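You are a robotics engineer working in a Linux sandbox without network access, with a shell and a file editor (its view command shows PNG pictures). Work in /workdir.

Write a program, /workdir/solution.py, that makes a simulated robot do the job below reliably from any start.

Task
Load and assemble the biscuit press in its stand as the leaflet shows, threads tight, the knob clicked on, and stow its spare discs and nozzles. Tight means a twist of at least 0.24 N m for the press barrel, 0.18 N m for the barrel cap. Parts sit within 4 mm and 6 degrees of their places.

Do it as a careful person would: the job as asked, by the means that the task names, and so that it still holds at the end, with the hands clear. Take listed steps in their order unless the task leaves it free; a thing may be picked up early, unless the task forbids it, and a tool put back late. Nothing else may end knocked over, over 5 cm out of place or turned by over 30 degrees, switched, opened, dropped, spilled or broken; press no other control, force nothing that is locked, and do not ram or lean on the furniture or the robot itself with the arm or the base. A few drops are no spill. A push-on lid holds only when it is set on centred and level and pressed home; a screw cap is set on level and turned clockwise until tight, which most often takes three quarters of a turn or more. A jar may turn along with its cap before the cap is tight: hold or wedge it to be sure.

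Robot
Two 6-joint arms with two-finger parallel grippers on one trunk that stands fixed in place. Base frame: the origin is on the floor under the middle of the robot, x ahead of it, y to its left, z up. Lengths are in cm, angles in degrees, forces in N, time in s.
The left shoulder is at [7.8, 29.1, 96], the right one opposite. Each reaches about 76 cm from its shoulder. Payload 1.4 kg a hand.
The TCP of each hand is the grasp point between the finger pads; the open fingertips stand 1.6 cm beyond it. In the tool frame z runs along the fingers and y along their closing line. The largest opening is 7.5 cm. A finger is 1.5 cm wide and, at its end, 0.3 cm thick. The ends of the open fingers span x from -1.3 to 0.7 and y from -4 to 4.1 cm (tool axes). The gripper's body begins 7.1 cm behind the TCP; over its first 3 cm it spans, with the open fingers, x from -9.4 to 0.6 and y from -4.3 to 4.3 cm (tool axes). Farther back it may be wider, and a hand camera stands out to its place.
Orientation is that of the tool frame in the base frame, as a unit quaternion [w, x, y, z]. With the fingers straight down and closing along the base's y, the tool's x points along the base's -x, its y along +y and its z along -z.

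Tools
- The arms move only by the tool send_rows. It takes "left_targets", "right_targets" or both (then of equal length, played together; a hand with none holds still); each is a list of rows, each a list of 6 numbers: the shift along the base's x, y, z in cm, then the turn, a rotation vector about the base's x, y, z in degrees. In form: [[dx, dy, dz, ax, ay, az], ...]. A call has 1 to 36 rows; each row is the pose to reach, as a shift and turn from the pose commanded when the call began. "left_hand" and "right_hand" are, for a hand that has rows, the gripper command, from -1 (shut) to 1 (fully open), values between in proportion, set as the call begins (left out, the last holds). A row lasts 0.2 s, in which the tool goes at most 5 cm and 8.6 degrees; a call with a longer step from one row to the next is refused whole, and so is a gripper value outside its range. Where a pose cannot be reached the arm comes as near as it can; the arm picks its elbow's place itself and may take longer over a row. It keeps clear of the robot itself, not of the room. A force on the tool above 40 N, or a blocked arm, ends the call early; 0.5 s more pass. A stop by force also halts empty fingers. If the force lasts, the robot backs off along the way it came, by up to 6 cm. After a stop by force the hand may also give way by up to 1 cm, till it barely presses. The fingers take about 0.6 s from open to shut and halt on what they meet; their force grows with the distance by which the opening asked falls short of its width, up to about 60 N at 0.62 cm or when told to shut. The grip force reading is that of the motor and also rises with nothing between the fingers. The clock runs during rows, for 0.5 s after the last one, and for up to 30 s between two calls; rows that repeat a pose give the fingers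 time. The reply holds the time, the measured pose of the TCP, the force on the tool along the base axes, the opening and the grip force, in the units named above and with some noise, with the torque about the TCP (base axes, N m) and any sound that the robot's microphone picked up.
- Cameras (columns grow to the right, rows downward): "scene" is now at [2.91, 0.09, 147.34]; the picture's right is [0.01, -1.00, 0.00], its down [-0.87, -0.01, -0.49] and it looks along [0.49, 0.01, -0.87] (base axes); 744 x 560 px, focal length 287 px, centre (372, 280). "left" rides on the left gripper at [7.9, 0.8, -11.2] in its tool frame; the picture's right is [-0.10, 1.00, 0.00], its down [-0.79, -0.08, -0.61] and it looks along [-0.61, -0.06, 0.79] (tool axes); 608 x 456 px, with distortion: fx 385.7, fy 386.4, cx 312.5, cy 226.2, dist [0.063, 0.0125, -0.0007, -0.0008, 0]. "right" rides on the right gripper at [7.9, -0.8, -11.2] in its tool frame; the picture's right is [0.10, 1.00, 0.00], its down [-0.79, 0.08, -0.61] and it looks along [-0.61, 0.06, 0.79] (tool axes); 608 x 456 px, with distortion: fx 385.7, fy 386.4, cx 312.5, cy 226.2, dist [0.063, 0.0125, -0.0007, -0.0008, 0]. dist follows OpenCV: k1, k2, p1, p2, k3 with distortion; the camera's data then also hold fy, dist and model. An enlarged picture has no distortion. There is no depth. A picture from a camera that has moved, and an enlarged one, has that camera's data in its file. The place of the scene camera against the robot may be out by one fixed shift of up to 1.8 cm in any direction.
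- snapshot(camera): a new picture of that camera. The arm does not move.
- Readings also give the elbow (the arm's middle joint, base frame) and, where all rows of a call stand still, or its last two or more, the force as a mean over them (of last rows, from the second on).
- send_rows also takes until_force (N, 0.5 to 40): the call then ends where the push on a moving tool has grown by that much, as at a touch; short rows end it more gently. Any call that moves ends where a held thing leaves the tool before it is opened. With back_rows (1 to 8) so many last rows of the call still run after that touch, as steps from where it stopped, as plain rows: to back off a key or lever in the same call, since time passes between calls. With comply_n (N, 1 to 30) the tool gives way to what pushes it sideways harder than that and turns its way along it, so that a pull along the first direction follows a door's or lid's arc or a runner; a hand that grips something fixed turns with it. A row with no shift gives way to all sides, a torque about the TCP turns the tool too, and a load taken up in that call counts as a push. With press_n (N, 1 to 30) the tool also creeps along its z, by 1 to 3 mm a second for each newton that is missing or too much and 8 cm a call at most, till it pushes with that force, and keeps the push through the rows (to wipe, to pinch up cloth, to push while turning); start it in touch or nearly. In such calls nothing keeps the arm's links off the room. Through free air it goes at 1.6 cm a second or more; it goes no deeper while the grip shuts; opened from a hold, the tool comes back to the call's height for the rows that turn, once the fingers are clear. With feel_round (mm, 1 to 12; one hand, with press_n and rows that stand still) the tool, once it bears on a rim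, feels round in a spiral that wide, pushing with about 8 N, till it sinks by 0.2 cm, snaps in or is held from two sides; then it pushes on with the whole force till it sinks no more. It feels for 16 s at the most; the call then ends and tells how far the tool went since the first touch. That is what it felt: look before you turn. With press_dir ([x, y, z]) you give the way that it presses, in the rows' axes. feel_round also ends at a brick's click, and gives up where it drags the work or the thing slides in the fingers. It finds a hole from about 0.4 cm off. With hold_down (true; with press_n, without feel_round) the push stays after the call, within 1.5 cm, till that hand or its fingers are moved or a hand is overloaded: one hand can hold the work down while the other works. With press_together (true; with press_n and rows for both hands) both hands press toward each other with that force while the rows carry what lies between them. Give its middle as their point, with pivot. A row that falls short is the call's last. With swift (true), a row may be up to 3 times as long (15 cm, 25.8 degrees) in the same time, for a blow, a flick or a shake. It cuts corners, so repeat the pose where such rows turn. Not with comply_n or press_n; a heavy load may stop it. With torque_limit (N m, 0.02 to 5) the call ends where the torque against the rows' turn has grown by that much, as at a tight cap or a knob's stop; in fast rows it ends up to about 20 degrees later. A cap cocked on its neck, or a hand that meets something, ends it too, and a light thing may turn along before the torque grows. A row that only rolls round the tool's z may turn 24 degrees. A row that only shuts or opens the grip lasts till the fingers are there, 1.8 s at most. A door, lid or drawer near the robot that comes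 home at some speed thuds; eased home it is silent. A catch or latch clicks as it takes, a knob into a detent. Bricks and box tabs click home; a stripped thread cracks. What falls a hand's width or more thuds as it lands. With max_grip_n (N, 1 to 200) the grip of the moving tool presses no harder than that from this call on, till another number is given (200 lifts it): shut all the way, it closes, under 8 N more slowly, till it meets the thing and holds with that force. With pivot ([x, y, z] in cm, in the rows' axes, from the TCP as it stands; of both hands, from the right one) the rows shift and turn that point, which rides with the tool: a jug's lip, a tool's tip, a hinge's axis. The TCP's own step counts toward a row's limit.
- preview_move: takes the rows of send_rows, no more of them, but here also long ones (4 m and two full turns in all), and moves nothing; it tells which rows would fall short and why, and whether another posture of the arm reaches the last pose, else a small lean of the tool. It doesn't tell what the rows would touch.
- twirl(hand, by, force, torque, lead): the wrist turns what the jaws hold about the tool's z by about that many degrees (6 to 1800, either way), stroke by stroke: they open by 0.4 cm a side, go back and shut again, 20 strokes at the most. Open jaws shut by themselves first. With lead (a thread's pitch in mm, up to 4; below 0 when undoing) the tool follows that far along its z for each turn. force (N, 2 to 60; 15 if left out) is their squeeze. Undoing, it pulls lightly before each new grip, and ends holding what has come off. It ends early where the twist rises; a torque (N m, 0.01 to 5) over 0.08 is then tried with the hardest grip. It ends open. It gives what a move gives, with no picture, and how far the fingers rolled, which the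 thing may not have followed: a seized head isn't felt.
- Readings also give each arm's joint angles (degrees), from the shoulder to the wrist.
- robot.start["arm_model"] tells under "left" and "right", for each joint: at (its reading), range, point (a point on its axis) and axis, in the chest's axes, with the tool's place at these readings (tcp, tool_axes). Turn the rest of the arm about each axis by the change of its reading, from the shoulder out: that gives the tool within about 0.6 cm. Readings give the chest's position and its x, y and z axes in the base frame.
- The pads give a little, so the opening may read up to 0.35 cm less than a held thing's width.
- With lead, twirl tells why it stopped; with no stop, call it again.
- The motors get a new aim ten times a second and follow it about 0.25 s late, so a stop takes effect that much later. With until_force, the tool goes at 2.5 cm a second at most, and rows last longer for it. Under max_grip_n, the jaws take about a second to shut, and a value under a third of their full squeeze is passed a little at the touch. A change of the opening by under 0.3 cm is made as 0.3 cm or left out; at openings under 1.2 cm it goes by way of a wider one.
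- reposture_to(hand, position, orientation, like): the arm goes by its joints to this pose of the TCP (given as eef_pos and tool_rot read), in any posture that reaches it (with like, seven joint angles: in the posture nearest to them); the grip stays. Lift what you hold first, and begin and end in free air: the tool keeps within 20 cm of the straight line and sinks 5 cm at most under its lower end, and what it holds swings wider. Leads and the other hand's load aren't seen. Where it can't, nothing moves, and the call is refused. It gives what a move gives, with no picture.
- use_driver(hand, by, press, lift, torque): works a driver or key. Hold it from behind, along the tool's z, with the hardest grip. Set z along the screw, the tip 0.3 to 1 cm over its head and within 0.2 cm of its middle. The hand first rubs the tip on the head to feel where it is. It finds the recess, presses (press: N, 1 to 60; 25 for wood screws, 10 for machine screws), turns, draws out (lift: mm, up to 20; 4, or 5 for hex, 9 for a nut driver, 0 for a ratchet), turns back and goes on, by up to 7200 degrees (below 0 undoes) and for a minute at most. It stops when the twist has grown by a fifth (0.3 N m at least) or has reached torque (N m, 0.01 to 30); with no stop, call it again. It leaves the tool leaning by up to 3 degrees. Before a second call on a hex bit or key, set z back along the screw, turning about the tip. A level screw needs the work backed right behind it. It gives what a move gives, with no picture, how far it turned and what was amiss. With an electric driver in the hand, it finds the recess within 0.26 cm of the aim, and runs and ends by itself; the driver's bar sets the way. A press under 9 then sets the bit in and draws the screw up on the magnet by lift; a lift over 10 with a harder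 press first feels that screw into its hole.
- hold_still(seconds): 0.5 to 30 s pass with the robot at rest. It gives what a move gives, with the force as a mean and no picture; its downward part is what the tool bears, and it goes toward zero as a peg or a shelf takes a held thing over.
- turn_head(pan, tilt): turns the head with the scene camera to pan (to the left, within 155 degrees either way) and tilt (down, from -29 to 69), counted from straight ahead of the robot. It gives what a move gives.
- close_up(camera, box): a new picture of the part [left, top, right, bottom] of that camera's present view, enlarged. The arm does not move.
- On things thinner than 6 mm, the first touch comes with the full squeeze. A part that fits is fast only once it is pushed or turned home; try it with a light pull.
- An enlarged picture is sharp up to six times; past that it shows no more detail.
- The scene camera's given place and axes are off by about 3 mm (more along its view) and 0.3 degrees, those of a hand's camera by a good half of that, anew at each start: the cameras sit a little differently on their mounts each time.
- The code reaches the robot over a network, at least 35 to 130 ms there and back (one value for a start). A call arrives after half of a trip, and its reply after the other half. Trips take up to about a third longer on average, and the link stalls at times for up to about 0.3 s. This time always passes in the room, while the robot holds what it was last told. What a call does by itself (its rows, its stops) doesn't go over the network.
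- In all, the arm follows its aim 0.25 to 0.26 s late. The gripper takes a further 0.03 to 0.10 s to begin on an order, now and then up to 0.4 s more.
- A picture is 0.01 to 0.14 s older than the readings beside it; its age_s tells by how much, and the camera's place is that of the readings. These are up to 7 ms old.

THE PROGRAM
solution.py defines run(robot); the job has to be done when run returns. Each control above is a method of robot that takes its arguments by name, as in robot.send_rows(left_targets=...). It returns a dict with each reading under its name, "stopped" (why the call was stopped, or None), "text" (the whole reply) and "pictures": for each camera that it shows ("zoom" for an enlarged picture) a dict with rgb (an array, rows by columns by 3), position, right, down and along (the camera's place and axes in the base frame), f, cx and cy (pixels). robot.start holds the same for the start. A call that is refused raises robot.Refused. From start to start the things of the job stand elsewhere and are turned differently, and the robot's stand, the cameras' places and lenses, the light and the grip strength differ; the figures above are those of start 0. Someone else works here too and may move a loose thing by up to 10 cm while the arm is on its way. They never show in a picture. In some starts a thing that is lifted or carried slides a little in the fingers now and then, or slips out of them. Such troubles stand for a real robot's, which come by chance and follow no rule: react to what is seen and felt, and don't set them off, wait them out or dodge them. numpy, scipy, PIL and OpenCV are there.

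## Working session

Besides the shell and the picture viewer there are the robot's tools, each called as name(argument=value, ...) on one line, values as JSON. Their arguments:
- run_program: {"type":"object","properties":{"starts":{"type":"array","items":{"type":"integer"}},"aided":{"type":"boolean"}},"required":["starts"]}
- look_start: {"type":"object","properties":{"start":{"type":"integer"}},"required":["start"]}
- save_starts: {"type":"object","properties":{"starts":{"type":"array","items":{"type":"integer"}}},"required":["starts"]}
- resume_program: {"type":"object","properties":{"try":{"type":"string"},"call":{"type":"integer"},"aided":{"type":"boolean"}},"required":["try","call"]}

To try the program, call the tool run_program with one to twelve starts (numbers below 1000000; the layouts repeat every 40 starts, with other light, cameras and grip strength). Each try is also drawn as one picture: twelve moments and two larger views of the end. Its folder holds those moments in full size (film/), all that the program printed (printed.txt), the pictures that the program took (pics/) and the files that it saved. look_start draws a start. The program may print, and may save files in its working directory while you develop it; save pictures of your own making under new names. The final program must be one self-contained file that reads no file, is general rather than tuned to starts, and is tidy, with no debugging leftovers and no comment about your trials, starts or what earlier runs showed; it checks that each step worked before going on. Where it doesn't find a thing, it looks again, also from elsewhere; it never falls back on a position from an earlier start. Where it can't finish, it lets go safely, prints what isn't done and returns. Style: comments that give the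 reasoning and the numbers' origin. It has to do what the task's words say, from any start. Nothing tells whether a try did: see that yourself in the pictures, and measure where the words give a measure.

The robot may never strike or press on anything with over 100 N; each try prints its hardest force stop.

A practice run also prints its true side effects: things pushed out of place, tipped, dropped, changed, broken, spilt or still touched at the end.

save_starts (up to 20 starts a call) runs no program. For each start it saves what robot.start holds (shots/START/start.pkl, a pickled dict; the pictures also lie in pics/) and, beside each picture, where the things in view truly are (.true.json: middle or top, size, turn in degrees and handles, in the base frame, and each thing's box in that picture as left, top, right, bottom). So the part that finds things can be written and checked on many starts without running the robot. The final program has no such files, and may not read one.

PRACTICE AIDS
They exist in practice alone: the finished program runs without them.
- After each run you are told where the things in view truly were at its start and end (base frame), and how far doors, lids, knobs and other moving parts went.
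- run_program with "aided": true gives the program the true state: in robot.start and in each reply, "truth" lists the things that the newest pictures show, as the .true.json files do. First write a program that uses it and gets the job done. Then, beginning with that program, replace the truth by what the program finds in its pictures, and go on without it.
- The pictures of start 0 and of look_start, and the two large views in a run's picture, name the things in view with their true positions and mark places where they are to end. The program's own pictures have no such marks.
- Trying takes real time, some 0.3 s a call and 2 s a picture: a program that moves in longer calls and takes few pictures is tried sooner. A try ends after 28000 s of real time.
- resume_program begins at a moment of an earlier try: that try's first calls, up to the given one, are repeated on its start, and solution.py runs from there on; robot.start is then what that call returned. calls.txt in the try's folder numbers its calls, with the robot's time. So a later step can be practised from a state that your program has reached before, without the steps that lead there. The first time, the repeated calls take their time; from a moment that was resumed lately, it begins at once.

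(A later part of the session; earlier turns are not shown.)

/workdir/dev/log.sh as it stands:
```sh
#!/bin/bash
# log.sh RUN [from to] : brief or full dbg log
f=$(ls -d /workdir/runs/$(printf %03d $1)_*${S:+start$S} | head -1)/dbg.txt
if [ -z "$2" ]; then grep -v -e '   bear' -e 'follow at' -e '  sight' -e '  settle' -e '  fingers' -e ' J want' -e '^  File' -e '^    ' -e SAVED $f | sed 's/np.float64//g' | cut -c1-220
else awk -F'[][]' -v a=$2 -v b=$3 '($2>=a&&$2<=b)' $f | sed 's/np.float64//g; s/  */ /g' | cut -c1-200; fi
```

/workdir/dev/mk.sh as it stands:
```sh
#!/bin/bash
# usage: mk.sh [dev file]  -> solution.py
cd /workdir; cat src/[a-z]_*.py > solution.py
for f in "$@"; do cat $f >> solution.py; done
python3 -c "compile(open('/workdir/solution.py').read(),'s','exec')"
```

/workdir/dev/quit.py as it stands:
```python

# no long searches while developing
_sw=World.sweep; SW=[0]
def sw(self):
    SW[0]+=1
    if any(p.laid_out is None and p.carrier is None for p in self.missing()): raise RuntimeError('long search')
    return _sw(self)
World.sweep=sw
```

run_program(starts=[63], aided=true)

```text
start 63: the program ran to its end; ended at 366 s after 171 calls; force stops 0; side effects: press barrel is still touched; picture: runs/072_start63/film.png
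truly, at the start (base frame, cm): press stand middle [50.4, -0.1, 74.9], turned -82.0 degrees; six-sided end ring middle [39.3, -9.7, 73.8], turned 6.0 degrees; pattern disc middle [40.6, -19.2, 75.4], turned -82.0 degrees; pattern disc middle [43.7, -26.2, 76.4], turned -82.0 degrees; pattern disc middle [39.3, -26.8, 76.4], turned -82.0 degrees; chilled dough roll middle [35.2, 3.0, 75.9], turned 95.0 degrees; plunger middle [30.0, 25.4, 77.6], turned -105.0 degrees; piping nozzle middle [51.2, -15.5, 74.9], turned 172.0 degrees; press barrel middle [33.0, 35.5, 75.3], turned 49.0 degrees; barrel cap middle [32.5, 14.9, 73.7], turned -157.0 degrees; plunger knob middle [44.4, 22.0, 74.4], turned -32.0 degrees; saucer middle [35.2, 3.0, 73.6], turned 95.0 degrees; drying block middle [41.1, -23.0, 74.4], turned -82.0 degrees; pineapple biscuit middle [38.2, 48.6, 74.5], turned 170.0 degrees; pineapple biscuit middle [32.3, 48.6, 74.5], turned -70.0 degrees; pineapple biscuit middle [38.2, 54.5, 74.5], turned 130.0 degrees
truly, at the end (base frame, cm): press stand middle [50.4, -0.1, 74.9], turned -82.0 degrees; six-sided end ring middle [49.5, 5.7, 76.0], turned 38.0 degrees; pattern disc middle [49.6, 5.7, 75.8], turned -141.0 degrees; pattern disc middle [43.7, -26.2, 76.4], turned -82.0 degrees; pattern disc middle [39.3, -26.8, 76.4], turned -82.0 degrees; chilled dough roll middle [35.2, 3.0, 75.9], turned 95.0 degrees; plunger middle [30.0, 25.4, 77.6], turned -105.0 degrees; piping nozzle middle [51.2, -15.5, 74.9], turned 172.0 degrees; piping nozzle middle [51.1, -23.2, 74.9], turned 90.0 degrees; press barrel middle [52.2, 27.3, 81.6], turned -118.0 degrees; barrel cap middle [32.5, 14.9, 73.7], turned -157.0 degrees; plunger knob middle [44.4, 22.0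, 74.4], turned -32.0 degrees; leaflet middle [68.2, 3.8, 86.3], turned -89.0 degrees; saucer middle [35.2, 3.0, 73.6], turned 95.0 degrees; biscuit sheet middle [35.3, 54.5, 73.4], turned -90.0 degrees; pineapple biscuit middle [38.2, 60.4, 74.5], turned 90.0 degrees
At the barrel: forced.
```

```bash
cd /workdir; S=63 dev/log.sh 72 146 184 | grep -v follow | cut -c1-220 | tail -30; cat runs/072_start63/printed.txt | tail
```

```text
[147] sight barrel True sc 0.45 0.16/0.45 col 0.61 seen 75 cam [-0.08 0.09 0.01 0.04 0.02 0.02] body [ 0.84 -1.16 -0.21 -0.17 0.4 -0.32]
[149] sight barrel True sc 0.38 0.38/0.38 col 0.51 seen 70 cam [ 0. 0. 0. -0.01 -0. 0. ] body [-0.03 -0.01 -0.05 1.01 0. -0.3 ]
[151] fallen barrel 9s [((0.37), (0.38), [51.6, 27.7, 78.0], 2), ((0.36), (0.36), [54.3, 48.4, 77.4], 126), ((0.3), (0.33), [51.8, 27.7, 78.1], 2)]
[153] sight barrel True sc 0.49 0.49/0.49 col 0.59 seen 71 cam [ 0. -0.03 0.02 -0.03 -0. -0. ] body [-0.01 0.4 -0.24 0.24 0.21 -0.2 ]
[155] sight barrel True sc 0.36 0.36/0.36 col 0.55 seen 72 cam [-0. 0.01 -0. 0. 0. 0. ] body [ 0.04 -0.12 0.01 0.61 0.13 -0.31]
[155] SEEK barrel [[52.0, 28.0, 78.0], [52.0, 28.0, 78.0]] -> ([51.7, 28.0, 78.2], 'tilt', 0, 'hd', 111) 19s barrel[52.4, 27.3, 78.0]y-119t0 el cap[32.5, 14.9, 73.7]y-157t0
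[155] SAVED seek
[155] find_missing [] 18.8s
[156] fingers 6.4 -> 6.37 0.1
[158] sight barrel True sc 0.39 0.39/0.39 col 0.51 seen 54 cam [-0.06 0.04 0.19 -0.2 -0.25 0. ] body [ 0.01 0.18 -0.01 0.16 0.19 0.44]
[163] settle 5 calls, miss [-0.09 0.03 0.23] [0.1 0.42 0.2 ]
[165] sight barrel True sc 0.43 0.43/0.44 col 0.59 seen 68 cam [-0.01 0.01 0.03 0.04 0.01 -0. ] body [ 0.03 -0.04 -0. -0.04 -0.01 1.36]
[167] settle 2 calls, miss [ 0.02 -0.1 -0.08] [-0.27 0.12 -0.02]
[168] fingers 0.0 -> 4.35 26.8
[169] take ('left', (0.4), 'tilt', (8.0)) 0.5s
[169] Traceback (most recent call last):
[169] TIMES {'reposture_to': [10.0, 10.0], 'send_rows': [118.0, 132.0], 'turn_head': [1.0, 1.0], 'snapshot': [32.0, 22.0], 'close_up': [8.0, 4.0]} cpu 74 wall 242
At the barrel: forced.
```

```bash
cd /workdir; dev/mk.sh dev/dbg.py dev/exp11.py dev/quit.py; cp -r src /tmp/src_072; df -h /workdir | tail -1; du -sh runs
```

```text
/dev/vda        252G  9.2G   72G  12% /
7.1G	runs
```

run_program(starts=[63,64,65,66], aided=true)

```text
start 63: the program ran to its end; ended at 1484 s after 761 calls; force stops 0; side effects: none; picture: runs/073_start63/film.png
truly, at the start (base frame, cm): press stand middle [50.4, -0.1, 74.9], turned -82.0 degrees; six-sided end ring middle [39.3, -9.7, 73.8], turned 6.0 degrees; pattern disc middle [40.6, -19.2, 75.4], turned -82.0 degrees; pattern disc middle [43.7, -26.2, 76.4], turned -82.0 degrees; pattern disc middle [39.3, -26.8, 76.4], turned -82.0 degrees; chilled dough roll middle [35.2, 3.0, 75.9], turned 95.0 degrees; plunger middle [30.0, 25.4, 77.6], turned -105.0 degrees; piping nozzle middle [51.2, -15.5, 74.9], turned 172.0 degrees; press barrel middle [33.0, 35.5, 75.3], turned 49.0 degrees; barrel cap middle [32.5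, 14.9, 73.7], turned -157.0 degrees; plunger knob middle [44.4, 22.0, 74.4], turned -32.0 degrees; saucer middle [35.2, 3.0, 73.6], turned 95.0 degrees; drying block middle [41.1, -23.0, 74.4], turned -82.0 degrees; pineapple biscuit middle [38.2, 48.6, 74.5], turned 170.0 degrees; pineapple biscuit middle [32.3, 48.6, 74.5], turned -70.0 degrees; pineapple biscuit middle [38.2, 54.5, 74.5], turned 130.0 degrees
truly, at the end (base frame, cm): press stand middle [49.7, 0.1, 74.9], turned -87.0 degrees; six-sided end ring middle [49.3, 5.9, 76.0], turned 32.0 degrees; pattern disc middle [49.3, 6.0, 75.8], turned -148.0 degrees; pattern disc middle [47.3, -2.4, 77.4], turned -85.0 degrees; pattern disc middle [52.1, -2.4, 77.4], turned -85.0 degrees; chilled dough roll middle [49.5, 5.8, 78.5], turned 127.0 degrees; plunger middle [49.4, 6.0, 85.6], turned 147.0 degrees; piping nozzle middle [52.6, -8.0, 77.1], turned -170.0 degrees; piping nozzle middle [47.8, -8.3, 77.1], turned 112.0 degrees; press barrel middle [49.3, 5.9, 81.0], turned -172.0 degrees; barrel cap middle [49.3, 5.9, 85.8], turned -119.0 degrees; plunger knob middle [49.4, 6.0, 90.5], turned -54.0 degrees; pineapple biscuit middle [32.3, 48.6, 74.5], turned -70.0 degrees; pineapple biscuit middle [32.3, 54.5, 74.5], turned -110.0 degrees; pineapple biscuit middle [38.3, 48.6, 74.5], turned 170.0 degrees; pineapple biscuit middle [32.3, 60.4, 74.5], turned -150.0 degrees
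At the knob: the fingers missed the rod.
The press is assembled.

start 64: the program ran to its end; ended at 1514 s after 779 calls; force stops 0; side effects: none; picture: runs/073_start64/film.png
truly, at the start (base frame, cm): press stand middle [48.7, -4.8, 74.9], turned -94.0 degrees; six-sided end ring middle [30.4, 11.1, 73.8], turned 42.0 degrees; pattern disc middle [46.2, -21.2, 75.4], turned -95.0 degrees; pattern disc middle [47.6, -28.6, 76.4], turned -95.0 degrees; pattern disc middle [43.3, -28.2, 76.4], turned -95.0 degrees; chilled dough roll middle [35.9, -5.0, 75.9], turned 124.0 degrees; plunger middle [39.4, 13.2, 77.6], turned -130.0 degrees; piping nozzle middle [31.3, -15.9, 74.9], turned -138.0 degrees; piping nozzle middle [35.9, -28.4, 74.9], turned -152.0 degrees; press barrel middle [50.8, 29.0, 75.3], turned 159.0 degrees; barrel cap middle [35.3, 21.4, 73.7], turned -75.0 degrees; plunger knob middle [49.7, 11.6, 74.4], turned -138.0 degrees; saucer middle [35.9, -5.0, 73.6], turned 124.0 degrees; pineapple biscuit middle [32.3, 43.6, 74.5], turned -70.0 degrees; pineapple biscuit middle [38.2, 43.6, 74.5], turned 170.0 degrees; drying block middle [45.9, -25.0, 74.4], turned -95.0 degrees
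truly, at the end (base frame, cm): press stand middle [48.8, -4.9, 74.9], turned -94.0 degrees; six-sided end ring middle [49.1, 0.9, 76.0], turned 85.0 degrees; pattern disc middle [49.2, 0.9, 75.8], turned -45.0 degrees; pattern disc middle [46.3, -7.1, 77.4], turned -95.0 degrees; pattern disc middle [50.8, -7.7, 77.4], turned -90.0 degrees; chilled dough roll middle [49.2, 1.0, 78.5], turned 154.0 degrees; plunger middle [49.2, 0.9, 85.6], turned -103.0 degrees; piping nozzle middle [45.8, -13.0, 77.1], turned -120.0 degrees; piping nozzle middle [50.6, -13.2, 77.1], turned -114.0 degrees; press barrel middle [49.1, 0.9, 81.0], turned 148.0 degrees; barrel cap middle [49.1, 0.9, 85.8], turned -131.0 degrees; plunger knob middle [49.2, 0.9, 90.5], turned -160.0 degrees; pineapple biscuit middle [32.3, 49.5, 74.5], turned -110.0 degrees; pineapple biscuit middle [32.3, 43.6, 74.5], turned -70.0 degrees; pineapple biscuit middle [32.3, 55.4, 74.5], turned -150.0 degrees; biscuit sheet middle [35.3, 49.5, 73.4], turned -90.0 degrees
The press is assembled.

start 65: the program ran to its end; ended at 1389 s after 650 calls; force stops 0; side effects: none; picture: runs/073_start65/film.png
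truly, at the start (base frame, cm): press stand middle [41.5, -7.2, 74.9], turned -77.0 degrees; six-sided end ring middle [35.4, 11.5, 73.8], turned -15.0 degrees; pattern disc middle [35.9, -26.5, 75.4], turned -107.0 degrees; pattern disc middle [35.8, -34.1, 76.4], turned -107.0 degrees; pattern disc middle [31.6, -32.9, 76.4], turned -107.0 degrees; chilled dough roll middle [28.0, -1.5, 75.9], turned 87.0 degrees; plunger middle [37.0, 31.3, 77.6], turned 172.0 degrees; piping nozzle middle [25.3, -12.1, 74.9], turned 161.0 degrees; piping nozzle middle [52.3, -23.9, 74.9], turned -105.0 degrees; press barrel middle [49.2, 30.8, 75.3], turned -40.0 degrees; barrel cap middle [45.3, 13.9, 73.7], turned -165.0 degrees; plunger knob middle [35.0, 19.6, 74.4], turned -7.0 degrees; saucer middle [28.0, -1.5, 73.6], turned 87.0 degrees; drying block middle [34.8, -30.2, 74.4], turned -107.0 degrees; leaflet middle [62.3, 2.2, 86.3], turned -89.0 degrees; pineapple biscuit middle [33.2, 43.6, 74.5], turned 170.0 degrees
truly, at the end (base frame, cm): press stand middle [41.4, -7.2, 74.9], turned -78.0 degrees; six-sided end ring middle [40.2, -1.5, 76.0], turned -18.0 degrees; pattern disc middle [40.3, -1.6, 75.8], turned -53.0 degrees; pattern disc middle [39.5, -10.1, 77.4], turned 103.0 degrees; pattern disc middle [44.2, -9.3, 77.4], turned 103.0 degrees; chilled dough roll middle [40.2, -1.4, 78.5], turned 70.0 degrees; plunger middle [40.2, -1.5, 85.6], turned 74.0 degrees; piping nozzle middle [45.6, -14.9, 77.1], turned 154.0 degrees; piping nozzle middle [40.9, -15.9, 77.1], turned -102.0 degrees; press barrel middle [40.2, -1.5, 81.0], turned -43.0 degrees; barrel cap middle [40.2, -1.5, 85.8], turned -156.0 degrees; plunger knob middle [40.2, -1.5, 90.5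], turned 49.0 degrees; pineapple biscuit middle [27.4, 49.5, 74.5], turned -110.0 degrees; pineapple biscuit middle [27.4, 43.6, 74.5], turned -70.0 degrees; pineapple biscuit middle [27.4, 55.4, 74.5], turned -150.0 degrees; pineapple biscuit middle [33.2, 49.5, 74.5], turned 130.0 degrees
At the barrel: the fingers did not close on the barrel.
The press is assembled.

start 66: the program ran to its end; ended at 1938 s after 1005 calls; force stops 0; side effects: none; picture: runs/073_start66/film.png
truly, at the start (base frame, cm): press stand middle [49.1, 4.1, 74.9], turned -105.0 degrees; six-sided end ring middle [47.8, 42.8, 73.8], turned -13.0 degrees; pattern disc middle [47.5, -12.8, 75.4], turned -80.0 degrees; pattern disc middle [50.8, -19.6, 76.4], turned -80.0 degrees; pattern disc middle [46.5, -20.4, 76.4], turned -80.0 degrees; chilled dough roll middle [35.3, 9.5, 75.9], turned 89.0 degrees; plunger middle [52.3, 20.6, 77.6], turned -29.0 degrees; piping nozzle middle [36.4, -16.1, 74.9], turned -113.0 degrees; piping nozzle middle [33.7, -9.3, 74.9], turned 46.0 degrees; press barrel middle [64.7, 33.2, 75.3], turned 140.0 degrees; barrel cap middle [40.9, 31.4, 73.7], turned 162.0 degrees; plunger knob middle [31.8, 26.3, 74.4], turned 84.0 degrees; saucer middle [35.3, 9.5, 73.6], turned 89.0 degrees; drying block middle [48.2, -16.5, 74.4], turned -80.0 degrees; pineapple biscuit middle [32.4, 53.6, 74.5], turned -70.0 degrees; leaflet middle [67.9, 4.0, 86.3], turned -90.0 degrees
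truly, at the end (base frame, cm): press stand middle [49.1, 4.3, 74.9], turned -108.0 degrees; six-sided end ring middle [50.9, 9.9, 76.0], turned -109.0 degrees; pattern disc middle [50.9, 10.0, 75.8], turned -11.0 degrees; pattern disc middle [50.8, -19.6, 76.4], turned -80.0 degrees; pattern disc middle [46.5, -20.4, 76.4], turned -80.0 degrees; chilled dough roll middle [51.1, 9.8, 78.5], turned 59.0 degrees; plunger middle [51.0, 9.9, 85.6], turned -40.0 degrees; piping nozzle middle [36.4, -16.1, 74.9], turned -113.0 degrees; piping nozzle middle [33.7, -9.3, 74.9], turned 46.0 degrees; press barrel middle [50.9, 9.9, 81.0], turned -104.0 degrees; barrel cap middle [50.9, 9.9, 85.8], turned 122.0 degrees; plunger knob middle [51.0, 10.0, 90.6], turned 12.0 degrees; pineapple biscuit middle [32.4, 53.6, 74.5], turned -70.0 degrees; pineapple biscuit middle [32.4, 59.5, 74.5], turned -110.0 degrees; pineapple biscuit middle [38.2, 53.6, 74.5], turned 170.0 degrees; biscuit sheet middle [35.3, 59.5, 73.4], turned -90.0 degrees
At the red disc: the left arm was stopped: stopped in row 4 (left hand): the held thing left the tool; the commanded pose is now the measured one.
At the red disc: the red disc is not seen in its place.
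At the red disc: the red disc is not seen in its place.
At the red disc: the red disc is not seen in its place.
At the cap: the cap is not where it was.
At the cap: the left hand does not get where it should.
At the knob: the right arm was stopped: stopped in row 3 (right hand): the arm was blocked; the commanded pose is now the measured one.
At the knob: the right arm was stopped: stopped in row 3 (right hand): the arm was blocked (hand on something outside); the commanded pose is now the measured one.
At the knob: the right arm was stopped: stopped in row 3 (right hand): the arm was blocked (hand on something outside); the commanded pose is now the measured one.
At the knob: the right arm was stopped: stopped in row 3 (right hand): the arm was blocked; the commanded pose is now the measured one.
At the knob: the right arm was stopped: stopped in row 3 (right hand): the arm was blocked; the commanded pose is now the measured one.
At the knob: the right arm was stopped: stopped in row 3 (right hand): the arm was blocked (hand on something outside); the commanded pose is now the measured one.
Not done: knob, blue disc, yellow disc, first nozzle, second nozzle.
```

```bash
cd /workdir; S=66 dev/log.sh 73 | cut -c1-200 | sed -n 1,120p
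```

```text
[19] {'stand': [49.5, 4.3, 76.1], 'drying block': [48.6, -16.6, 75.6], 'saucer': [35.8, 9.6, 74.7], 'ring': [48.5, 43.1, 75.0], 'cap': [41.6, 31.7, 74.9], 'barrel': [65.2, 33.2, 76.8], 'dough': [35.8,
[21] find_missing [] 0.0s
[31] take ('left', (0.4), 'tilt', (0.0)) 0.4s
[47] lower 0.023686190376011496 0.1s
[48] gauge ring True sc 0.61 load [-5.86 -0.01  2.26] d ring[50.7, 9.8, 76.0]y-105t1
[51] seated? ring (array([0.02, 0.04, 0.  ]), (1.2)) 
[51] DONE ring t=106 d ring[50.7, 9.8, 76.0]y-105t0
[53] find_missing [] 0.0s
[73] TEXT send_rows stopped in row 4 (left hand): the held thing left the tool; the commanded pose is now the measured one ["left joints allow a turn about the tool's z of: [120.0, -110.0]", 'stopped 
[74] PRINT At the red disc: the left arm was stopped: stopped in row 4 (left hand): the held thing left the tool; the commanded pose is now the measured one.
[82]   fallen red disc 2s [((0.67), (0.75), [48.6, -15.2, 75.4], 18), ((0.64), (0.67), [48.8, -15.3, 75.4], 16), ((0.42), (0.49), [48.4, -15.2, 75.4], 17)]
[82]   fallen red disc 2s [((0.61), (0.72), [47.0, 50.5, 76.2], 44), ((0.58), (0.66), [54.3, 50.4, 76.0], 129), ((0.57), (0.76), [44.9, 64.3, 76.5], 123)]
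[82]   fallen red disc 2s [((0.62), (0.63), [48.6, -15.3, 75.6], 167), ((0.58), (0.62), [48.7, -15.3, 75.4], 15), ((0.54), (0.64), [48.9, -15.4, 75.4], 17)]
[82]   fallen red disc 2s [((0.56), (0.81), [44.6, 52.4, 76.7], 125), ((0.51), (0.6), [47.0, 50.7, 76.0], 43), ((0.43), (0.61), [56.4, 52.7, 76.9], 58)]
[82] look_round {'stand': [50, 4, 76], 'drying': [49, -17, 76], 'saucer': [36, 10, 75], 'cap': [42, 32, 75], 'barrel': [65, 33, 77], 'dough': [36, 10, 77], 'plunge': [53, 21, 79], 'knob': [32, 27, 76]
[86] seated? ring (array([0.02, 0.05, 0.03]), (0.4)) 
[91]   fallen red disc 5s [((0.41), (0.41), [48.6, -14.9, 76.2], 160), ((0.36), (0.36), [48.6, -14.7, 76.3], 128), ((0.33), (0.39), [48.4, -14.8, 75.3], 161)]
[95] SEEK red disc [[49.0, -13.0, 76.0], [49.0, -15.0, 75.0]] -> ([48.7, -14.8, 76.3], 'tilt', 163, 'hd', 95) 6s n disc[47.9, -15.1, 75.1]y-134t19 n disc[50.8, -19.6, 76.4]y-80t93 n disc[46.5, -20.4, 
[95] find_missing [] 5.8s
[110] take ('right', (2.6), 'tilt', (38.0)) 0.5s
[117] lower 0.04305732740182577 0.0s
[118] gauge red disc True sc 0.52 load [-5.9  -0.13  4.92] n disc[50.3, 9.7, 77.8]y-19t1 n disc[50.8, -19.6, 76.4]y-80t93 n disc[46.5, -20.4, 76.4]y-80t93
[123] seated? red disc (array([-0.22, -0.17,  0.51]), (159.6)) [0.43]
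[126] seated? red disc (array([-0.22, -0.19,  0.53]), (159.2)) [0.26]
[128] seated? red disc (array([-0.24, -0.22,  0.65]), (159.4)) [0.34]
[128] PRINT At the red disc: the red disc is not seen in its place.
[135]   fallen red disc 3s [((0.84), (0.84), [51.1, 9.6, 77.1], 18), ((0.76), (0.76), [50.9, 9.6, 77.8], 155), ((0.67), (0.67), [50.3, 9.4, 78.7], 85)]
[135]   fallen red disc 2s [((0.85), (0.91), [51.1, 9.6, 77.2], 18), ((0.75), (0.75), [50.9, 9.5, 77.9], 25), ((0.68), (0.68), [50.1, 9.4, 78.9], 87)]
[135]   fallen red disc 3s [((0.6), (0.66), [51.1, 8.9, 76.4], 135), ((0.51), (0.66), [51.5, 9.6, 76.7], 85), ((0.45), (0.65), [51.9, 9.5, 76.6], 83)]
[135]   fallen red disc 2s [((0.86), (0.86), [51.1, 9.6, 77.1], 18), ((0.73), (0.73), [50.8, 9.5, 77.9], 155), ((0.71), (0.71), [51.6, 9.8, 76.8], 85)]
[135] look_round {'stand': [50, 4, 76], 'drying': [49, -17, 76], 'saucer': [36, 10, 75], 'cap': [42, 32, 75], 'barrel': [65, 33, 77], 'dough': [36, 10, 77], 'plunge': [53, 21, 79], 'knob': [32, 27, 76
[138] seated? red disc (array([-0.22, -0.18,  0.54]), (20.8)) [0.25]
[140] seated? red disc (array([-0.24, -0.23,  0.66]), (20.6)) [0.32]
[141] seated? ring (array([-0.03, -0.04,  0.22]), (1.1)) 
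[143] find_missing [] 0.0s
[163] seated? red disc (array([-0.23, -0.14,  0.63]), (20.6)) [0.33]
[166] seated? red disc (array([-0.18, -0.19,  0.53]), (20.8)) [0.26]
[168] seated? red disc (array([-0.17, -0.18,  0.55]), (20.6)) [0.32]
[168] PRINT At the red disc: the red disc is not seen in its place.
[175]   fallen red disc 2s [((0.8), (0.8), [51.3, 9.7, 77.1], 15), ((0.75), (0.75), [51.0, 9.6, 77.9], 23), ((0.7), (0.73), [51.3, 9.0, 76.5], 51)]
[175]   fallen red disc 2s [((0.82), (0.82), [51.2, 9.7, 77.2], 16), ((0.76), (0.76), [51.0, 9.6, 77.8], 24), ((0.69), (0.74), [51.4, 8.9, 76.3], 125)]
[175]   fallen red disc 3s [((0.5), (0.71), [51.7, 9.5, 76.7], 85), ((0.46), (0.71), [52.1, 9.6, 76.6], 84), ((0.36), (0.65), [51.2, 9.6, 77.6], 23)]
[175]   fallen red disc 2s [((0.71), (0.71), [51.9, 9.9, 76.7], 85), ((0.71), (0.71), [51.3, 9.0, 76.5], 49), ((0.7), (0.7), [51.3, 9.7, 77.4], 21)]
[175] look_round {'stand': [50, 4, 76], 'drying': [49, -17, 76], 'saucer': [36, 10, 75], 'cap': [42, 32, 75], 'barrel': [65, 33, 77], 'dough': [36, 10, 77], 'plunge': [53, 21, 79], 'knob': [32, 27, 76
[178] seated? red disc (array([-0.17, -0.17,  0.56]), (20.7)) [0.27]
[180] seated? red disc (array([-0.16, -0.18,  0.54]), (20.6)) [0.31]
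[181] seated? ring (array([0.04, 0.  , 0.08]), (1.3)) 
[183] find_missing [] 0.0s
[200] seated? red disc (array([-0.31, -0.18,  0.7 ]), (20.6)) [0.35]
[203] seated? red disc (array([-0.22, -0.27,  0.55]), (20.8)) [0.28]
[205] seated? red disc (array([-0.23, -0.28,  0.6 ]), (20.6)) [0.34]
[205] PRINT At the red disc: the red disc is not seen in its place.
[212]   fallen red disc 3s [((0.84), (0.84), [51.3, 9.6, 77.3], 16), ((0.77), (0.77), [51.0, 9.6, 77.9], 23), ((0.69), (0.69), [51.3, 9.0, 76.4], 51)]
[212]   fallen red disc 2s [((0.85), (0.85), [51.2, 9.6, 77.3], 16), ((0.77), (0.77), [51.0, 9.6, 77.9], 23), ((0.68), (0.68), [50.6, 9.5, 78.5], 86)]
[212]   fallen red disc 3s [((0.69), (0.71), [51.3, 9.3, 76.5], 48), ((0.52), (0.72), [51.7, 9.5, 76.7], 95), ((0.47), (0.72), [52.1, 9.5, 76.6], 84)]
[212]   fallen red disc 3s [((0.85), (0.85), [51.1, 9.6, 77.7], 22), ((0.71), (0.71), [51.9, 9.9, 76.6], 94), ((0.7), (0.7), [51.0, 9.6, 77.9], 22)]
[212] look_round {'stand': [50, 4, 76], 'drying': [49, -17, 76], 'saucer': [36, 10, 75], 'cap': [42, 32, 75], 'barrel': [65, 33, 77], 'dough': [36, 10, 77], 'plunge': [53, 21, 79], 'knob': [32, 27, 76
[215] seated? red disc (array([-0.22, -0.25,  0.55]), (20.7)) [0.28]
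[217] seated? red disc (array([-0.23, -0.27,  0.59]), (20.6)) [0.33]
[218] seated? ring (array([-0.02, -0.08,  0.13]), (1.6)) 
[220] find_missing [] 0.0s
[236] seated? red disc (array([0.05, 0.04, 0.11]), (0.4)) [0.31]
[236] DONE red disc t=476 n disc[50.9, 9.9, 75.8]y-7t0 n disc[50.8, -19.6, 76.4]y-80t93 n disc[46.5, -20.4, 76.4]y-80t93
[238] find_missing [] 0.0s
[256] lower 0.6562826624307121 0.0s
[266] take ('left', (0.1), 'tilt', (8.0)) 4.8s
[273] gauge barrel True sc 0.34 load [-5.81 -0.07  5.09] d ring[50.8, 9.9, 76.0]y-107t0 barrel[50.8, 9.9, 83.0]y-89t0 el cap[40.9, 31.4, 73.7]y162t0
[281] lower 0.9785710131679366 0.1s
[288] gauge barrel True sc 0.32 load [-5.83 -0.04  4.02] d ring[50.8, 9.9, 76.3]y-106t0 barrel[50.8, 9.9, 81.9]y-88t0 el cap[40.9, 31.4, 73.7]y162t0
[291] lower 0.29161240440888037 0.0s
[294] seated? barrel (array([-0.02,  0.06, -0.12]), (0.3)) 
[294] turning_range ('left', (15.000000000427692), 150.0) 0.0s
[305] stroke (150.0, (-0.010000000000000009)) 0.0s
[312] stroke (150.0, (-0.0050000000000000044)) 0.0s
[320] stroke (150.0, (-0.009999999999999995)) 0.0s
[327] stroke (150.0, (0.0)) 0.0s
[334] stroke (150.0, (0.020000000000000004)) 0.1s
[341] stroke (150.0, (0.020000000000000004)) 0.0s
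[348] stroke (150.0, (-0.009999999999999995)) 0.1s
[354] TEXT send_rows stopped in row 20 (left hand): the torque grew by the amount asked; the commanded pose is now the measured one ["left joints allow a turn about the tool's z of: [150.0, -90.0]", '
[357] stroke ((56.90708321220711), (0.6200000000000001)) 0.1s
[363] seated? barrel (array([-0.09,  0.05, -0.19]), (1.2)) 
[363] DONE barrel t=777 barrel[50.8, 9.8, 81.0]y-105t0 el cap[40.9, 31.4, 73.7]y162t0
[365] find_missing [] 0.0s
[374] take ('left', (0.8), 'tilt', (15.0)) 0.6s
[388] lower -0.037258593019473096 0.1s
[389] gauge dough True sc 0.38 load [-5.68  0.17 10.93] h roll[50.9, 9.6, 86.4]y61t1
[392] seated? dough (array([0., 0., 0.]), (0.0)) 
[392] DONE dough t=826 h roll[50.9, 9.6, 78.5]y61t0
[394] find_missing [] 0.0s
[408] take ('left', (1.1), 'tilt', (23.0)) 0.6s
[437] lower -0.2950402369097418 0.1s
[441] seated? plunger (array([ 0.17,  0.02, -0.06]), (0.5)) 
[441] DONE plunger t=907 lunger[50.8, 9.8, 85.6]y-36t0 r knob[31.8, 26.3, 74.4]y84t0
[443] find_missing [] 0.0s
[450] PRINT At the cap: the cap is not where it was.
[457] look_round {'stand': [50, 4, 76], 'drying': [49, -17, 76], 'saucer': [36, 9, 75], 'cap': [41, 24, 75], 'knob': [32, 27, 76], 'blue d': [47, -20, 78], 'yellow': [51, -20, 78], 'first ': [34, -9, 
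[460] seated? plunger (array([ 0.01, -0.  ,  0.1 ]), (0.3)) 
[462] find_missing [] 0.0s
[483] PRINT At the cap: the left hand does not get where it should.
[494] look_round {'stand': [50, 4, 76], 'drying': [49, -17, 76], 'saucer': [36, 9, 75], 'cap': [41, 24, 75], 'knob': [32, 27, 76], 'blue d': [47, -20, 78], 'yellow': [51, -20, 78], 'first ': [34, -9, 
[497] seated? plunger (array([-0.06,  0.07, -0.01]), (0.5)) 
[499] find_missing [] 0.0s
[511] take ('left', (1.8), 'tilt', (23.0)) 0.6s
[537] lower 0.0979195984570822 0.2s
[541] seated? cap (array([ 0.11, -0.01, -0.11]), (0.5)) 
[541] turning_range ('left', (15.000000000427692), 130.0) 0.0s
[554] stroke (130.0, (0.039999999999999994)) 0.0s
[561] stroke (130.0, (-0.06999999999999999)) 0.0s
[568] stroke (130.0, (0.009999999999999995)) 0.0s
[575] stroke (130.0, (-0.02500000000000001)) 0.0s
[582] stroke (130.0, (-0.030000000000000006)) 0.0s
[591] stroke (130.0, (-6.938893903907228e-18)) 0.0s
[598] stroke (130.0, (0.0)) 0.0s
[605] stroke (130.0, (0.010000000000000009)) 0.0s
[611] TEXT send_rows stopped in row 18 (left hand): the torque grew by the amount asked; the commanded pose is now the measured one ["left joints allow a turn about the tool's z of: [140.0, -100.0]", 
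[613] stroke ((51.46449506882894), (0.37)) 0.0s
[619] seated? cap (array([-0.08,  0.01, -0.01]), (0.2)) 
[619] DONE cap t=1290 el cap[50.9, 9.8, 85.8]y120t0
[621] find_missing [] 0.0s
```

```bash
cd /workdir; grep -n "def sight_turned_stand" -A75 src/j_job* | sed -n 9,70p
```

```text
113-        best = max(fits, key=lambda fit: fit.score)
114-        if best.score > max(1.15 * fits[0].score, FOUND):
115-            self.stand.pose = best.pose
116-
117-    def side_grips(self, back=0.0, up=0.0):
118-        """Tool poses all round the rod, in the 2.5 cm between cap and knob, with the fingers' slanted edges
119-        flat on the cap and their upper corners 0.65 cm past the rod's axis; or so far back and up from there."""
120-        cap, R = self.parts["cap"], about(2, np.arange(0, 360, 5)) @ about(1, 54) @ DOWN
121-        return pose(cap.pose[:3, 3] + Z * (cap.height + up) - R @ TIP_CORNERS[0] - (0.15 + back) * unit(R[:, :, 2] * (1, 1, 0)), R)
122-
123-    def pushes(self, up):
124-        """Tool poses, leaning by up to 45 degrees, with the lowest corner of the shut fingertips so far above the knob."""
125-        knob = self.parts["knob"]
126-        leans = [(a, b, 0) for a in range(-45, 46, 15) for b in range(-45, 46, 15) if np.hypot(a, b) <= 45]
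127-        R = (about(2, np.arange(0, 360, 15))[:, None] @ rot(leans) @ DOWN).reshape(-1, 3, 3)
128-        corners = np.array([R @ corner for corner in TIP_CORNERS])
129-        return pose(apply(knob.pose, Z * knob.height) + up * Z - corners[corners[..., 2].argmin(0), np.arange(len(R))], R)
130-
131-    def share_out(self):
132-        """Which arm holds the rod with which side grip, and which pushes the knob with which push."""
133-        room, options = self.room, []
134-        others = room.bodies(*(self.parts[name] for name in ("cap", "plunger", "knob")))
135-        for holder, pusher in (self.arms, self.arms[::-1]):
136-            holds = sum(room.cost(holder, T, hand_balls(3), others, 2) for T in (self.side_grips(), self.side_grips(4, 1.5)))
137-            for grip in np.flatnonzero(np.isfinite(holds))[::2]:
138-                room.busy = {holder: arm_balls(holder, holder.solve(self.side_grips()[grip, None]), hand_balls(0.7))}
139-                costs = sum(room.cost(pusher, self.pushes(up), hand_balls(0), room.bodies(self.parts["knob"]), 4) for up in (0, 3))
140-                fine = np.isfinite(costs)
141-                costs[fine] += [holds[grip] + (angle_from_down(T[:3, 2]) / 25) ** 2 + (25 / pusher.hardest_push(pusher.solve(T))) ** 8
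142-                                for T in self.pushes(0)[fine]]
143-                options.append((costs.min(), holder, grip, pusher, costs.argmin()))
144-        room.busy = {}
145-        cost, *choice = min(options, key=lambda option: option[0], default=[np.inf])
146-        if not np.isfinite(cost):
147-            raise Failure("the hands cannot both get at the knob")
148-        return choice
149-
150-    def clamp_rod(self, arm, grip):
151-        """Pinches the rod with the fingers resting on the cap. A push on the knob then goes into the cap, not the dough."""
152-        arm.set_fingers(3)
153-        self.bring(arm, self.side_grips(4, 1.5)[grip])
154-        for opening, back, up in ((3, 2.5, 0.5), (3, 0, 0.4), (1.5, 0, 0.3)):
155-            arm.set_fingers(opening)
156-            picture = self.picture(arm.name)
157-            self.sight_stand(arm, picture)
158-            self.sight(arm, picture, self.parts["cap"], spread(0.05, 0.3), 0.4)
159-            arm.settle(self.side_grips(back, up)[grip], tolerance=(0.1, 0.2))
160-        self.lower(arm, self.side_grips(0, -0.15)[grip])
161-        arm.set_fingers(0)
162-        if arm.opening < 0.3:
163-            raise Failure("the fingers missed the rod")
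164-
165-    def push_knob(self, arm, push):
166-        """Pushes on the knob with the shut fingertips, harder and harder. Tells whether it was heard to snap on."""
167-        arm.set_fingers(0, 20)
168-        self.bring(arm, self.pushes(3)[push])
169-        self.sight_work(arm, self.parts["knob"])
170-        arm.settle(self.pushes(1)[push], tolerance=(0.15, 0.3))
171-        self.lower(arm, self.pushes(-0.3)[push])
172-        q = arm.joints
173-        forces = np.linspace(8, min(arm.hardest_push(q), 34), 7)        # it takes about 19 N
174-        snapped = any("snap" in arm.bear_down([q, q], force)["text"] for force in forces)
```

```bash
cd /workdir; S=66 dev/log.sh 73 | cut -c1-200 | sed -n 121,150p; S=66 dev/log.sh 73 660 740 | cut -c1-200 | head -90
```

```text
[632] take ('left', (1.3), 'tilt', (23.0)) 0.4s
[647] lower 0.03246870951277003 0.0s
[648] support -0.91 0.0s
[651] seated? knob (array([ 0.03,  0.04, -0.11]), (0.3)) 
[669] lower 0.21292861484924686 0.0s
[686] lower 0.29806708524412784 0.1s
[689] TEXT send_rows stopped in row 3 (right hand): the arm was blocked; the commanded pose is now the measured one ["right joints allow a turn about the tool's z of: [50.0, -180.0]", 'stops so far: 1
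[696] PRINT At the knob: the right arm was stopped: stopped in row 3 (right hand): the arm was blocked; the commanded pose is now the measured one.
[707] look_round {'stand': [50, 4, 76], 'drying': [49, -17, 76], 'saucer': [36, 9, 75], 'blue d': [47, -20, 78], 'yellow': [51, -20, 77], 'first ': [34, -9, 76], 'second': [37, -16, 76]} 1.3s
[711] seated? knob (array([-0.11,  0.18,  0.05]), (0.9)) 
[713] find_missing [] 0.0s
[731] lower 0.27151156974089474 0.0s
[742] lower 0.27780307095974877 0.1s
[745] TEXT send_rows stopped in row 3 (right hand): the arm was blocked (hand on something outside); the commanded pose is now the measured one ["right joints allow a turn about the tool's z of: [50.0
[752] PRINT At the knob: the right arm was stopped: stopped in row 3 (right hand): the arm was blocked (hand on something outside); the commanded pose is now the measured one.
[760] look_round {'stand': [50, 4, 76], 'drying': [49, -17, 76], 'saucer': [36, 9, 75], 'blue d': [47, -20, 78], 'yellow': [51, -20, 77], 'first ': [34, -9, 76], 'second': [37, -16, 76]} 1.3s
[764] seated? knob (array([-0.05,  0.24,  0.05]), (0.7)) 
[766] find_missing [] 0.0s
[785] lower 0.2920703031809211 0.0s
[802] lower 0.3318635581089211 0.1s
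[805] TEXT send_rows stopped in row 3 (right hand): the arm was blocked (hand on something outside); the commanded pose is now the measured one ["right joints allow a turn about the tool's z of: [50.0
[812] PRINT At the knob: the right arm was stopped: stopped in row 3 (right hand): the arm was blocked (hand on something outside); the commanded pose is now the measured one.
[823] look_round {'stand': [50, 4, 76], 'drying': [49, -17, 75], 'saucer': [36, 9, 75], 'blue d': [47, -20, 78], 'yellow': [51, -20, 77], 'first ': [34, -9, 76], 'second': [37, -16, 76]} 1.3s
[827] seated? knob (array([-0.01,  0.2 ,  0.03]), (0.9)) 
[829] find_missing [] 0.0s
[848] lower 0.2691653839638377 0.0s
[863] lower 0.26747805720812323 0.1s
[867] TEXT send_rows stopped in row 3 (right hand): the arm was blocked; the commanded pose is now the measured one ["right joints allow a turn about the tool's z of: [50.0, -180.0]", 'stops so far: 4
[875] PRINT At the knob: the right arm was stopped: stopped in row 3 (right hand): the arm was blocked; the commanded pose is now the measured one.
[885] look_round {'stand': [50, 4, 76], 'drying': [49, -17, 75], 'saucer': [36, 9, 75], 'blue d': [47, -20, 78], 'yellow': [51, -20, 77], 'first ': [34, -9, 76], 'second': [37, -16, 76]} 1.1s
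[660] fingers 3 -> 2.94 0.2
[661] sight stand True sc 0.78 0.78/0.79 col 0.91 seen 72 cam [ 0.03 0.06 0.04 -0.13 0.02 0.01] body [-0.03 -0.04 -0. 0. -0. 0.01]
[661] sight cap True sc 0.57 0.57/0.56 col 0.88 seen 23 cam [ 0.02 -0.11 -0. 0.03 0.04 -0.01] body [-0. 0.05 0.01 -0.07 0.01 -0. ]
[663] settle 2 calls, miss [-0.05 0.08 0.12] [0.03 0.03 0.09]
[664] fingers 1.5 -> 1.44 0.0
[665] sight stand True sc 0.81 0.81/0.81 col 0.92 seen 81 cam [ 0.01 0.03 -0.03 0.03 0.15 -0.01] body [ 0.04 -0.04 0. 0. -0. -0.02]
[665] sight cap True sc 0.45 0.45/0.45 col 0.63 seen 14 cam [ 0.02 -0.11 0.05 0.11 0.01 -0.02] body [-0.01 0.04 -0.02 -0.08 -0.05 0. ]
[665] settle 0 calls, miss [ 0.06 0.06 -0. ] [-0.16 -0.14 0.18]
[666] follow at [51.33 9.56 88.26] miss [-0. -0.02 -0.05 -0.13 0.18 0.01] F [-0.8 -0.1 -1.3]
[667] follow at [51.35 9.59 88.31] miss [-0.02 -0.01 -0.29 0.64 -0.16 -0.12] F [ 0.4 -0.9 0.7]
[668] follow at [51.32 9.48 88.33] miss [ 0.01 0.09 -0.56 0.85 -0.08 -0.03] F [-1. 0.2 1.6]
[669] follow at [51.39 9.55 88.32] miss [-0.06 0.03 -0.79 0.96 0.12 -0.13] F [-0.6 1. 3. ]
[669] lower 0.21292861484924686 0.0s
[670] fingers 0 -> 0.65 52.1
[671] fingers 0 -> 0.0 29.0
[673] sight stand False sc 0.00 0.00/0.00 col 0.60 seen 0 cam [0. 0. 0. 0. 0. 0.] body [0. 0. 0. 0. 0. 0.]
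[673] sight knob True sc 0.40 0.40/0.40 col 0.82 seen 23 cam [ 0.13 0.1 -0.08 -0.14 -0.23 -0.02] body [-0.04 -0.01 0.12 0.16 0.22 -0. ]
[676] settle 3 calls, miss [-0.05 0. 0.06] [ 0.19 -0.02 0.11]
[677] follow at [51.95 9.5 94.8 ] miss [-0.14 -0.08 -0.43 -0.32 0.49 0.06] F [ 0.1 -0.2 0.4]
[678] follow at [51.78 9.35 93.92] miss [ 0.04 0.07 0.22 0.18 -0.12 0.06] F [0. 0.7 0.4]
[679] follow at [51.75 9.38 93.79] miss [ 0.03 0.03 -0.15 0.01 -0.01 -0. ] F [ 1.8 0.9 -0.1]
[680] follow at [51.95 9.55 93.73] miss [-0.16 -0.13 -0.19 -0.44 0.52 -0. ] F [1.2 2.4 0.5]
[681] follow at [52.13 9.7 93.71] miss [-0.31 -0.27 -0.59 -0.78 0.99 0.04] F [1.8 0.8 1.5]
[682] follow at [52.13 9.7 93.62] miss [-0.32 -0.28 -0.75 -0.78 0.99 0.04] F [0.5 0.7 4. ]
[683] follow at [52.11 9.68 93.76] miss [-0.3 -0.26 -0.39 -0.65 0.84 0.04] F [-1.1 -0.6 -1.3]
[684] follow at [52.11 9.68 93.75] miss [-0.24 -0.22 -0.76 -0.77 0.84 -0.01] F [0.6 0.6 1.4]
[685] follow at [52.39 9.92 93.69] miss [-0.56 -0.48 -0.81 -1.37 1.67 0.03] F [-3.1 -2. 0.6]
[686] follow at [52.37 9.91 93.75] miss [-0.54 -0.47 -1.11 -1.43 1.75 0.03] F [ 0.4 -0.3 3.1]
[686] lower 0.29806708524412784 0.1s
[687] bear 8.0 z 94.72 lag 0.1 F [-1. -0.8 6.1] M [ 0.02 -0.04 -0.01]
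[688] bear 9.8710678909089 z 94.7 lag 0.2 F [-2.4 -1.5 8.1] M [ 0.03 -0.05 -0.04]
[689] TEXT send_rows stopped in row 3 (right hand): the arm was blocked; the commanded pose is now the measured one ["right joints allow a turn about the tool's z of: [50.0, -180.0]", 'stops so far: 1
[694] fingers 3 -> 2.94 0.0
[696] PRINT At the knob: the right arm was stopped: stopped in row 3 (right hand): the arm was blocked; the commanded pose is now the measured one.
[702] fingers 1.5 -> 1.5 0.0
[707] look_round {'stand': [50, 4, 76], 'drying': [49, -17, 76], 'saucer': [36, 9, 75], 'blue d': [47, -20, 78], 'yellow': [51, -20, 77], 'first ': [34, -9, 76], 'second': [37, -16, 76]} 1.3s
[708] sight stand False sc 0.00 0.00/0.00 col 0.60 seen 0 cam [0. 0. 0. 0. 0. 0.] body [0. 0. 0. 0. 0. 0.]
[710] fingers 7.5 -> 7.5 0.0
[711] sight stand True sc 0.83 0.83/0.83 col 0.96 seen 152 cam [-0.11 -0. -0.06 -0.31 -0.15 -0.25] body [0.05 0.04 0. 0. 0. 0.29]
[711] sight knob True sc 0.44 0.44/0.44 col 0.95 seen 24 cam [ 0.02 -0.02 -0.01 -0. -0. -0.02] body [-0.13 0.19 0.05 0.44 0.79 0. ]
[711] seated? knob (array([-0.11, 0.18, 0.05]), (0.9)) 
[713] find_missing [] 0.0s
[714] fingers 3 -> 3.02 0.1
[716] fingers 3 -> 3.02 0.1
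[717] sight stand True sc 0.76 0.76/0.77 col 0.88 seen 88 cam [ 0.15 0.17 0.04 -0.19 -0.03 0.08] body [-0.07 -0.05 -0. 0. -0. 0.04]
[717] sight cap True sc 0.62 0.62/0.62 col 0.93 seen 29 cam [ 0.08 -0.07 -0.01 0.04 0.12 -0.01] body [-0.01 0.02 0.01 -0.05 -0.08 -0. ]
[721] settle 4 calls, miss [-0.01 -0.07 -0.12] [ 0.36 -0.26 -0.32]
[722] fingers 3 -> 3.02 0.0
[723] sight stand True sc 0.80 0.80/0.80 col 0.92 seen 70 cam [ 0.01 0.06 -0.01 -0.08 0.06 -0.01] body [ 0. -0.04 -0. 0. -0. -0. ]
[723] sight cap True sc 0.57 0.57/0.57 col 0.88 seen 23 cam [ 0.03 -0.11 -0.01 0.02 0.07 -0.01] body [-0. 0.05 0.01 -0.08 -0.03 -0. ]
[724] settle 1 calls, miss [0.01 0.08 0.02] [0.01 0.26 0.09]
[725] fingers 1.5 -> 1.54 0.0
[726] sight stand True sc 0.82 0.82/0.82 col 0.91 seen 82 cam [ 0.01 0.05 0.03 -0.09 0.1 -0.01] body [ 0.02 -0.03 -0. 0. -0. -0.01]
[726] sight cap True sc 0.49 0.49/0.49 col 0.64 seen 14 cam [ 0.01 -0.12 0.06 0.12 -0.01 -0.02] body [-0. 0.04 -0.03 -0.06 -0.02 0. ]
[727] settle 1 calls, miss [-0.04 0.04 -0. ] [-0.54 0.72 0.13]
[728] follow at [51.32 9.55 88.32] miss [ 0.02 -0.01 -0.11 -0.08 0.17 -0. ] F [1.4 0.3 0.3]
[729] follow at [51.34 9.56 88.34] miss [-0. -0. -0.33 0.42 0.06 -0.1 ] F [ 1.3 -0.4 0.1]
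[730] follow at [51.35 9.48 88.34] miss [-0.01 0.08 -0.59 0.42 0.06 -0. ] F [-3.9 0.2 1.1]
[731] follow at [51.37 9.54 88.37] miss [-0.02 0.01 -0.86 0.53 0.15 -0.11] F [-0.9 0.8 1.7]
[731] lower 0.27151156974089474 0.0s
[732] fingers 0 -> 0.65 52.0
[733] fingers 0 -> 0.0 9.7
[735] sight stand False sc 0.00 0.00/0.00 col 0.60 seen 0 cam [0. 0. 0. 0. 0. 0.] body [0. 0. 0. 0. 0. 0.]
[735] sight knob True sc 0.50 0.50/0.50 col 0.95 seen 23 cam [ 0.05 -0.01 -0.06 -0.07 -0.18 -0.02] body [-0.06 0.02 0.08 0.07 0.17 -0. ]
[736] settle 1 calls, miss [ 0.03 0.12 -0.03] [-0.11 -0.19 0.19]
[737] follow at [51.71 9.31 94.83] miss [ 0.05 0.1 -0.3 0.21 -0. 0. ] F [-0.1 0.8 -0.1]
[738] follow at [51.66 9.31 94.12] miss [ 0.1 0.1 0.22 0.26 -0.25 0.02] F [-0.2 0.3 0.3]
[739] follow at [51.74 9.38 93.93] miss [ 0.01 0.03 -0.01 0.07 -0.03 0.02] F [ 0.1 -0.4 0.2]
[740] follow at [51.83 9.46 93.75] miss [-0.06 -0.04 -0.09 -0.22 0.21 0.09] F [ 0.6 1.5 -0.1]
```

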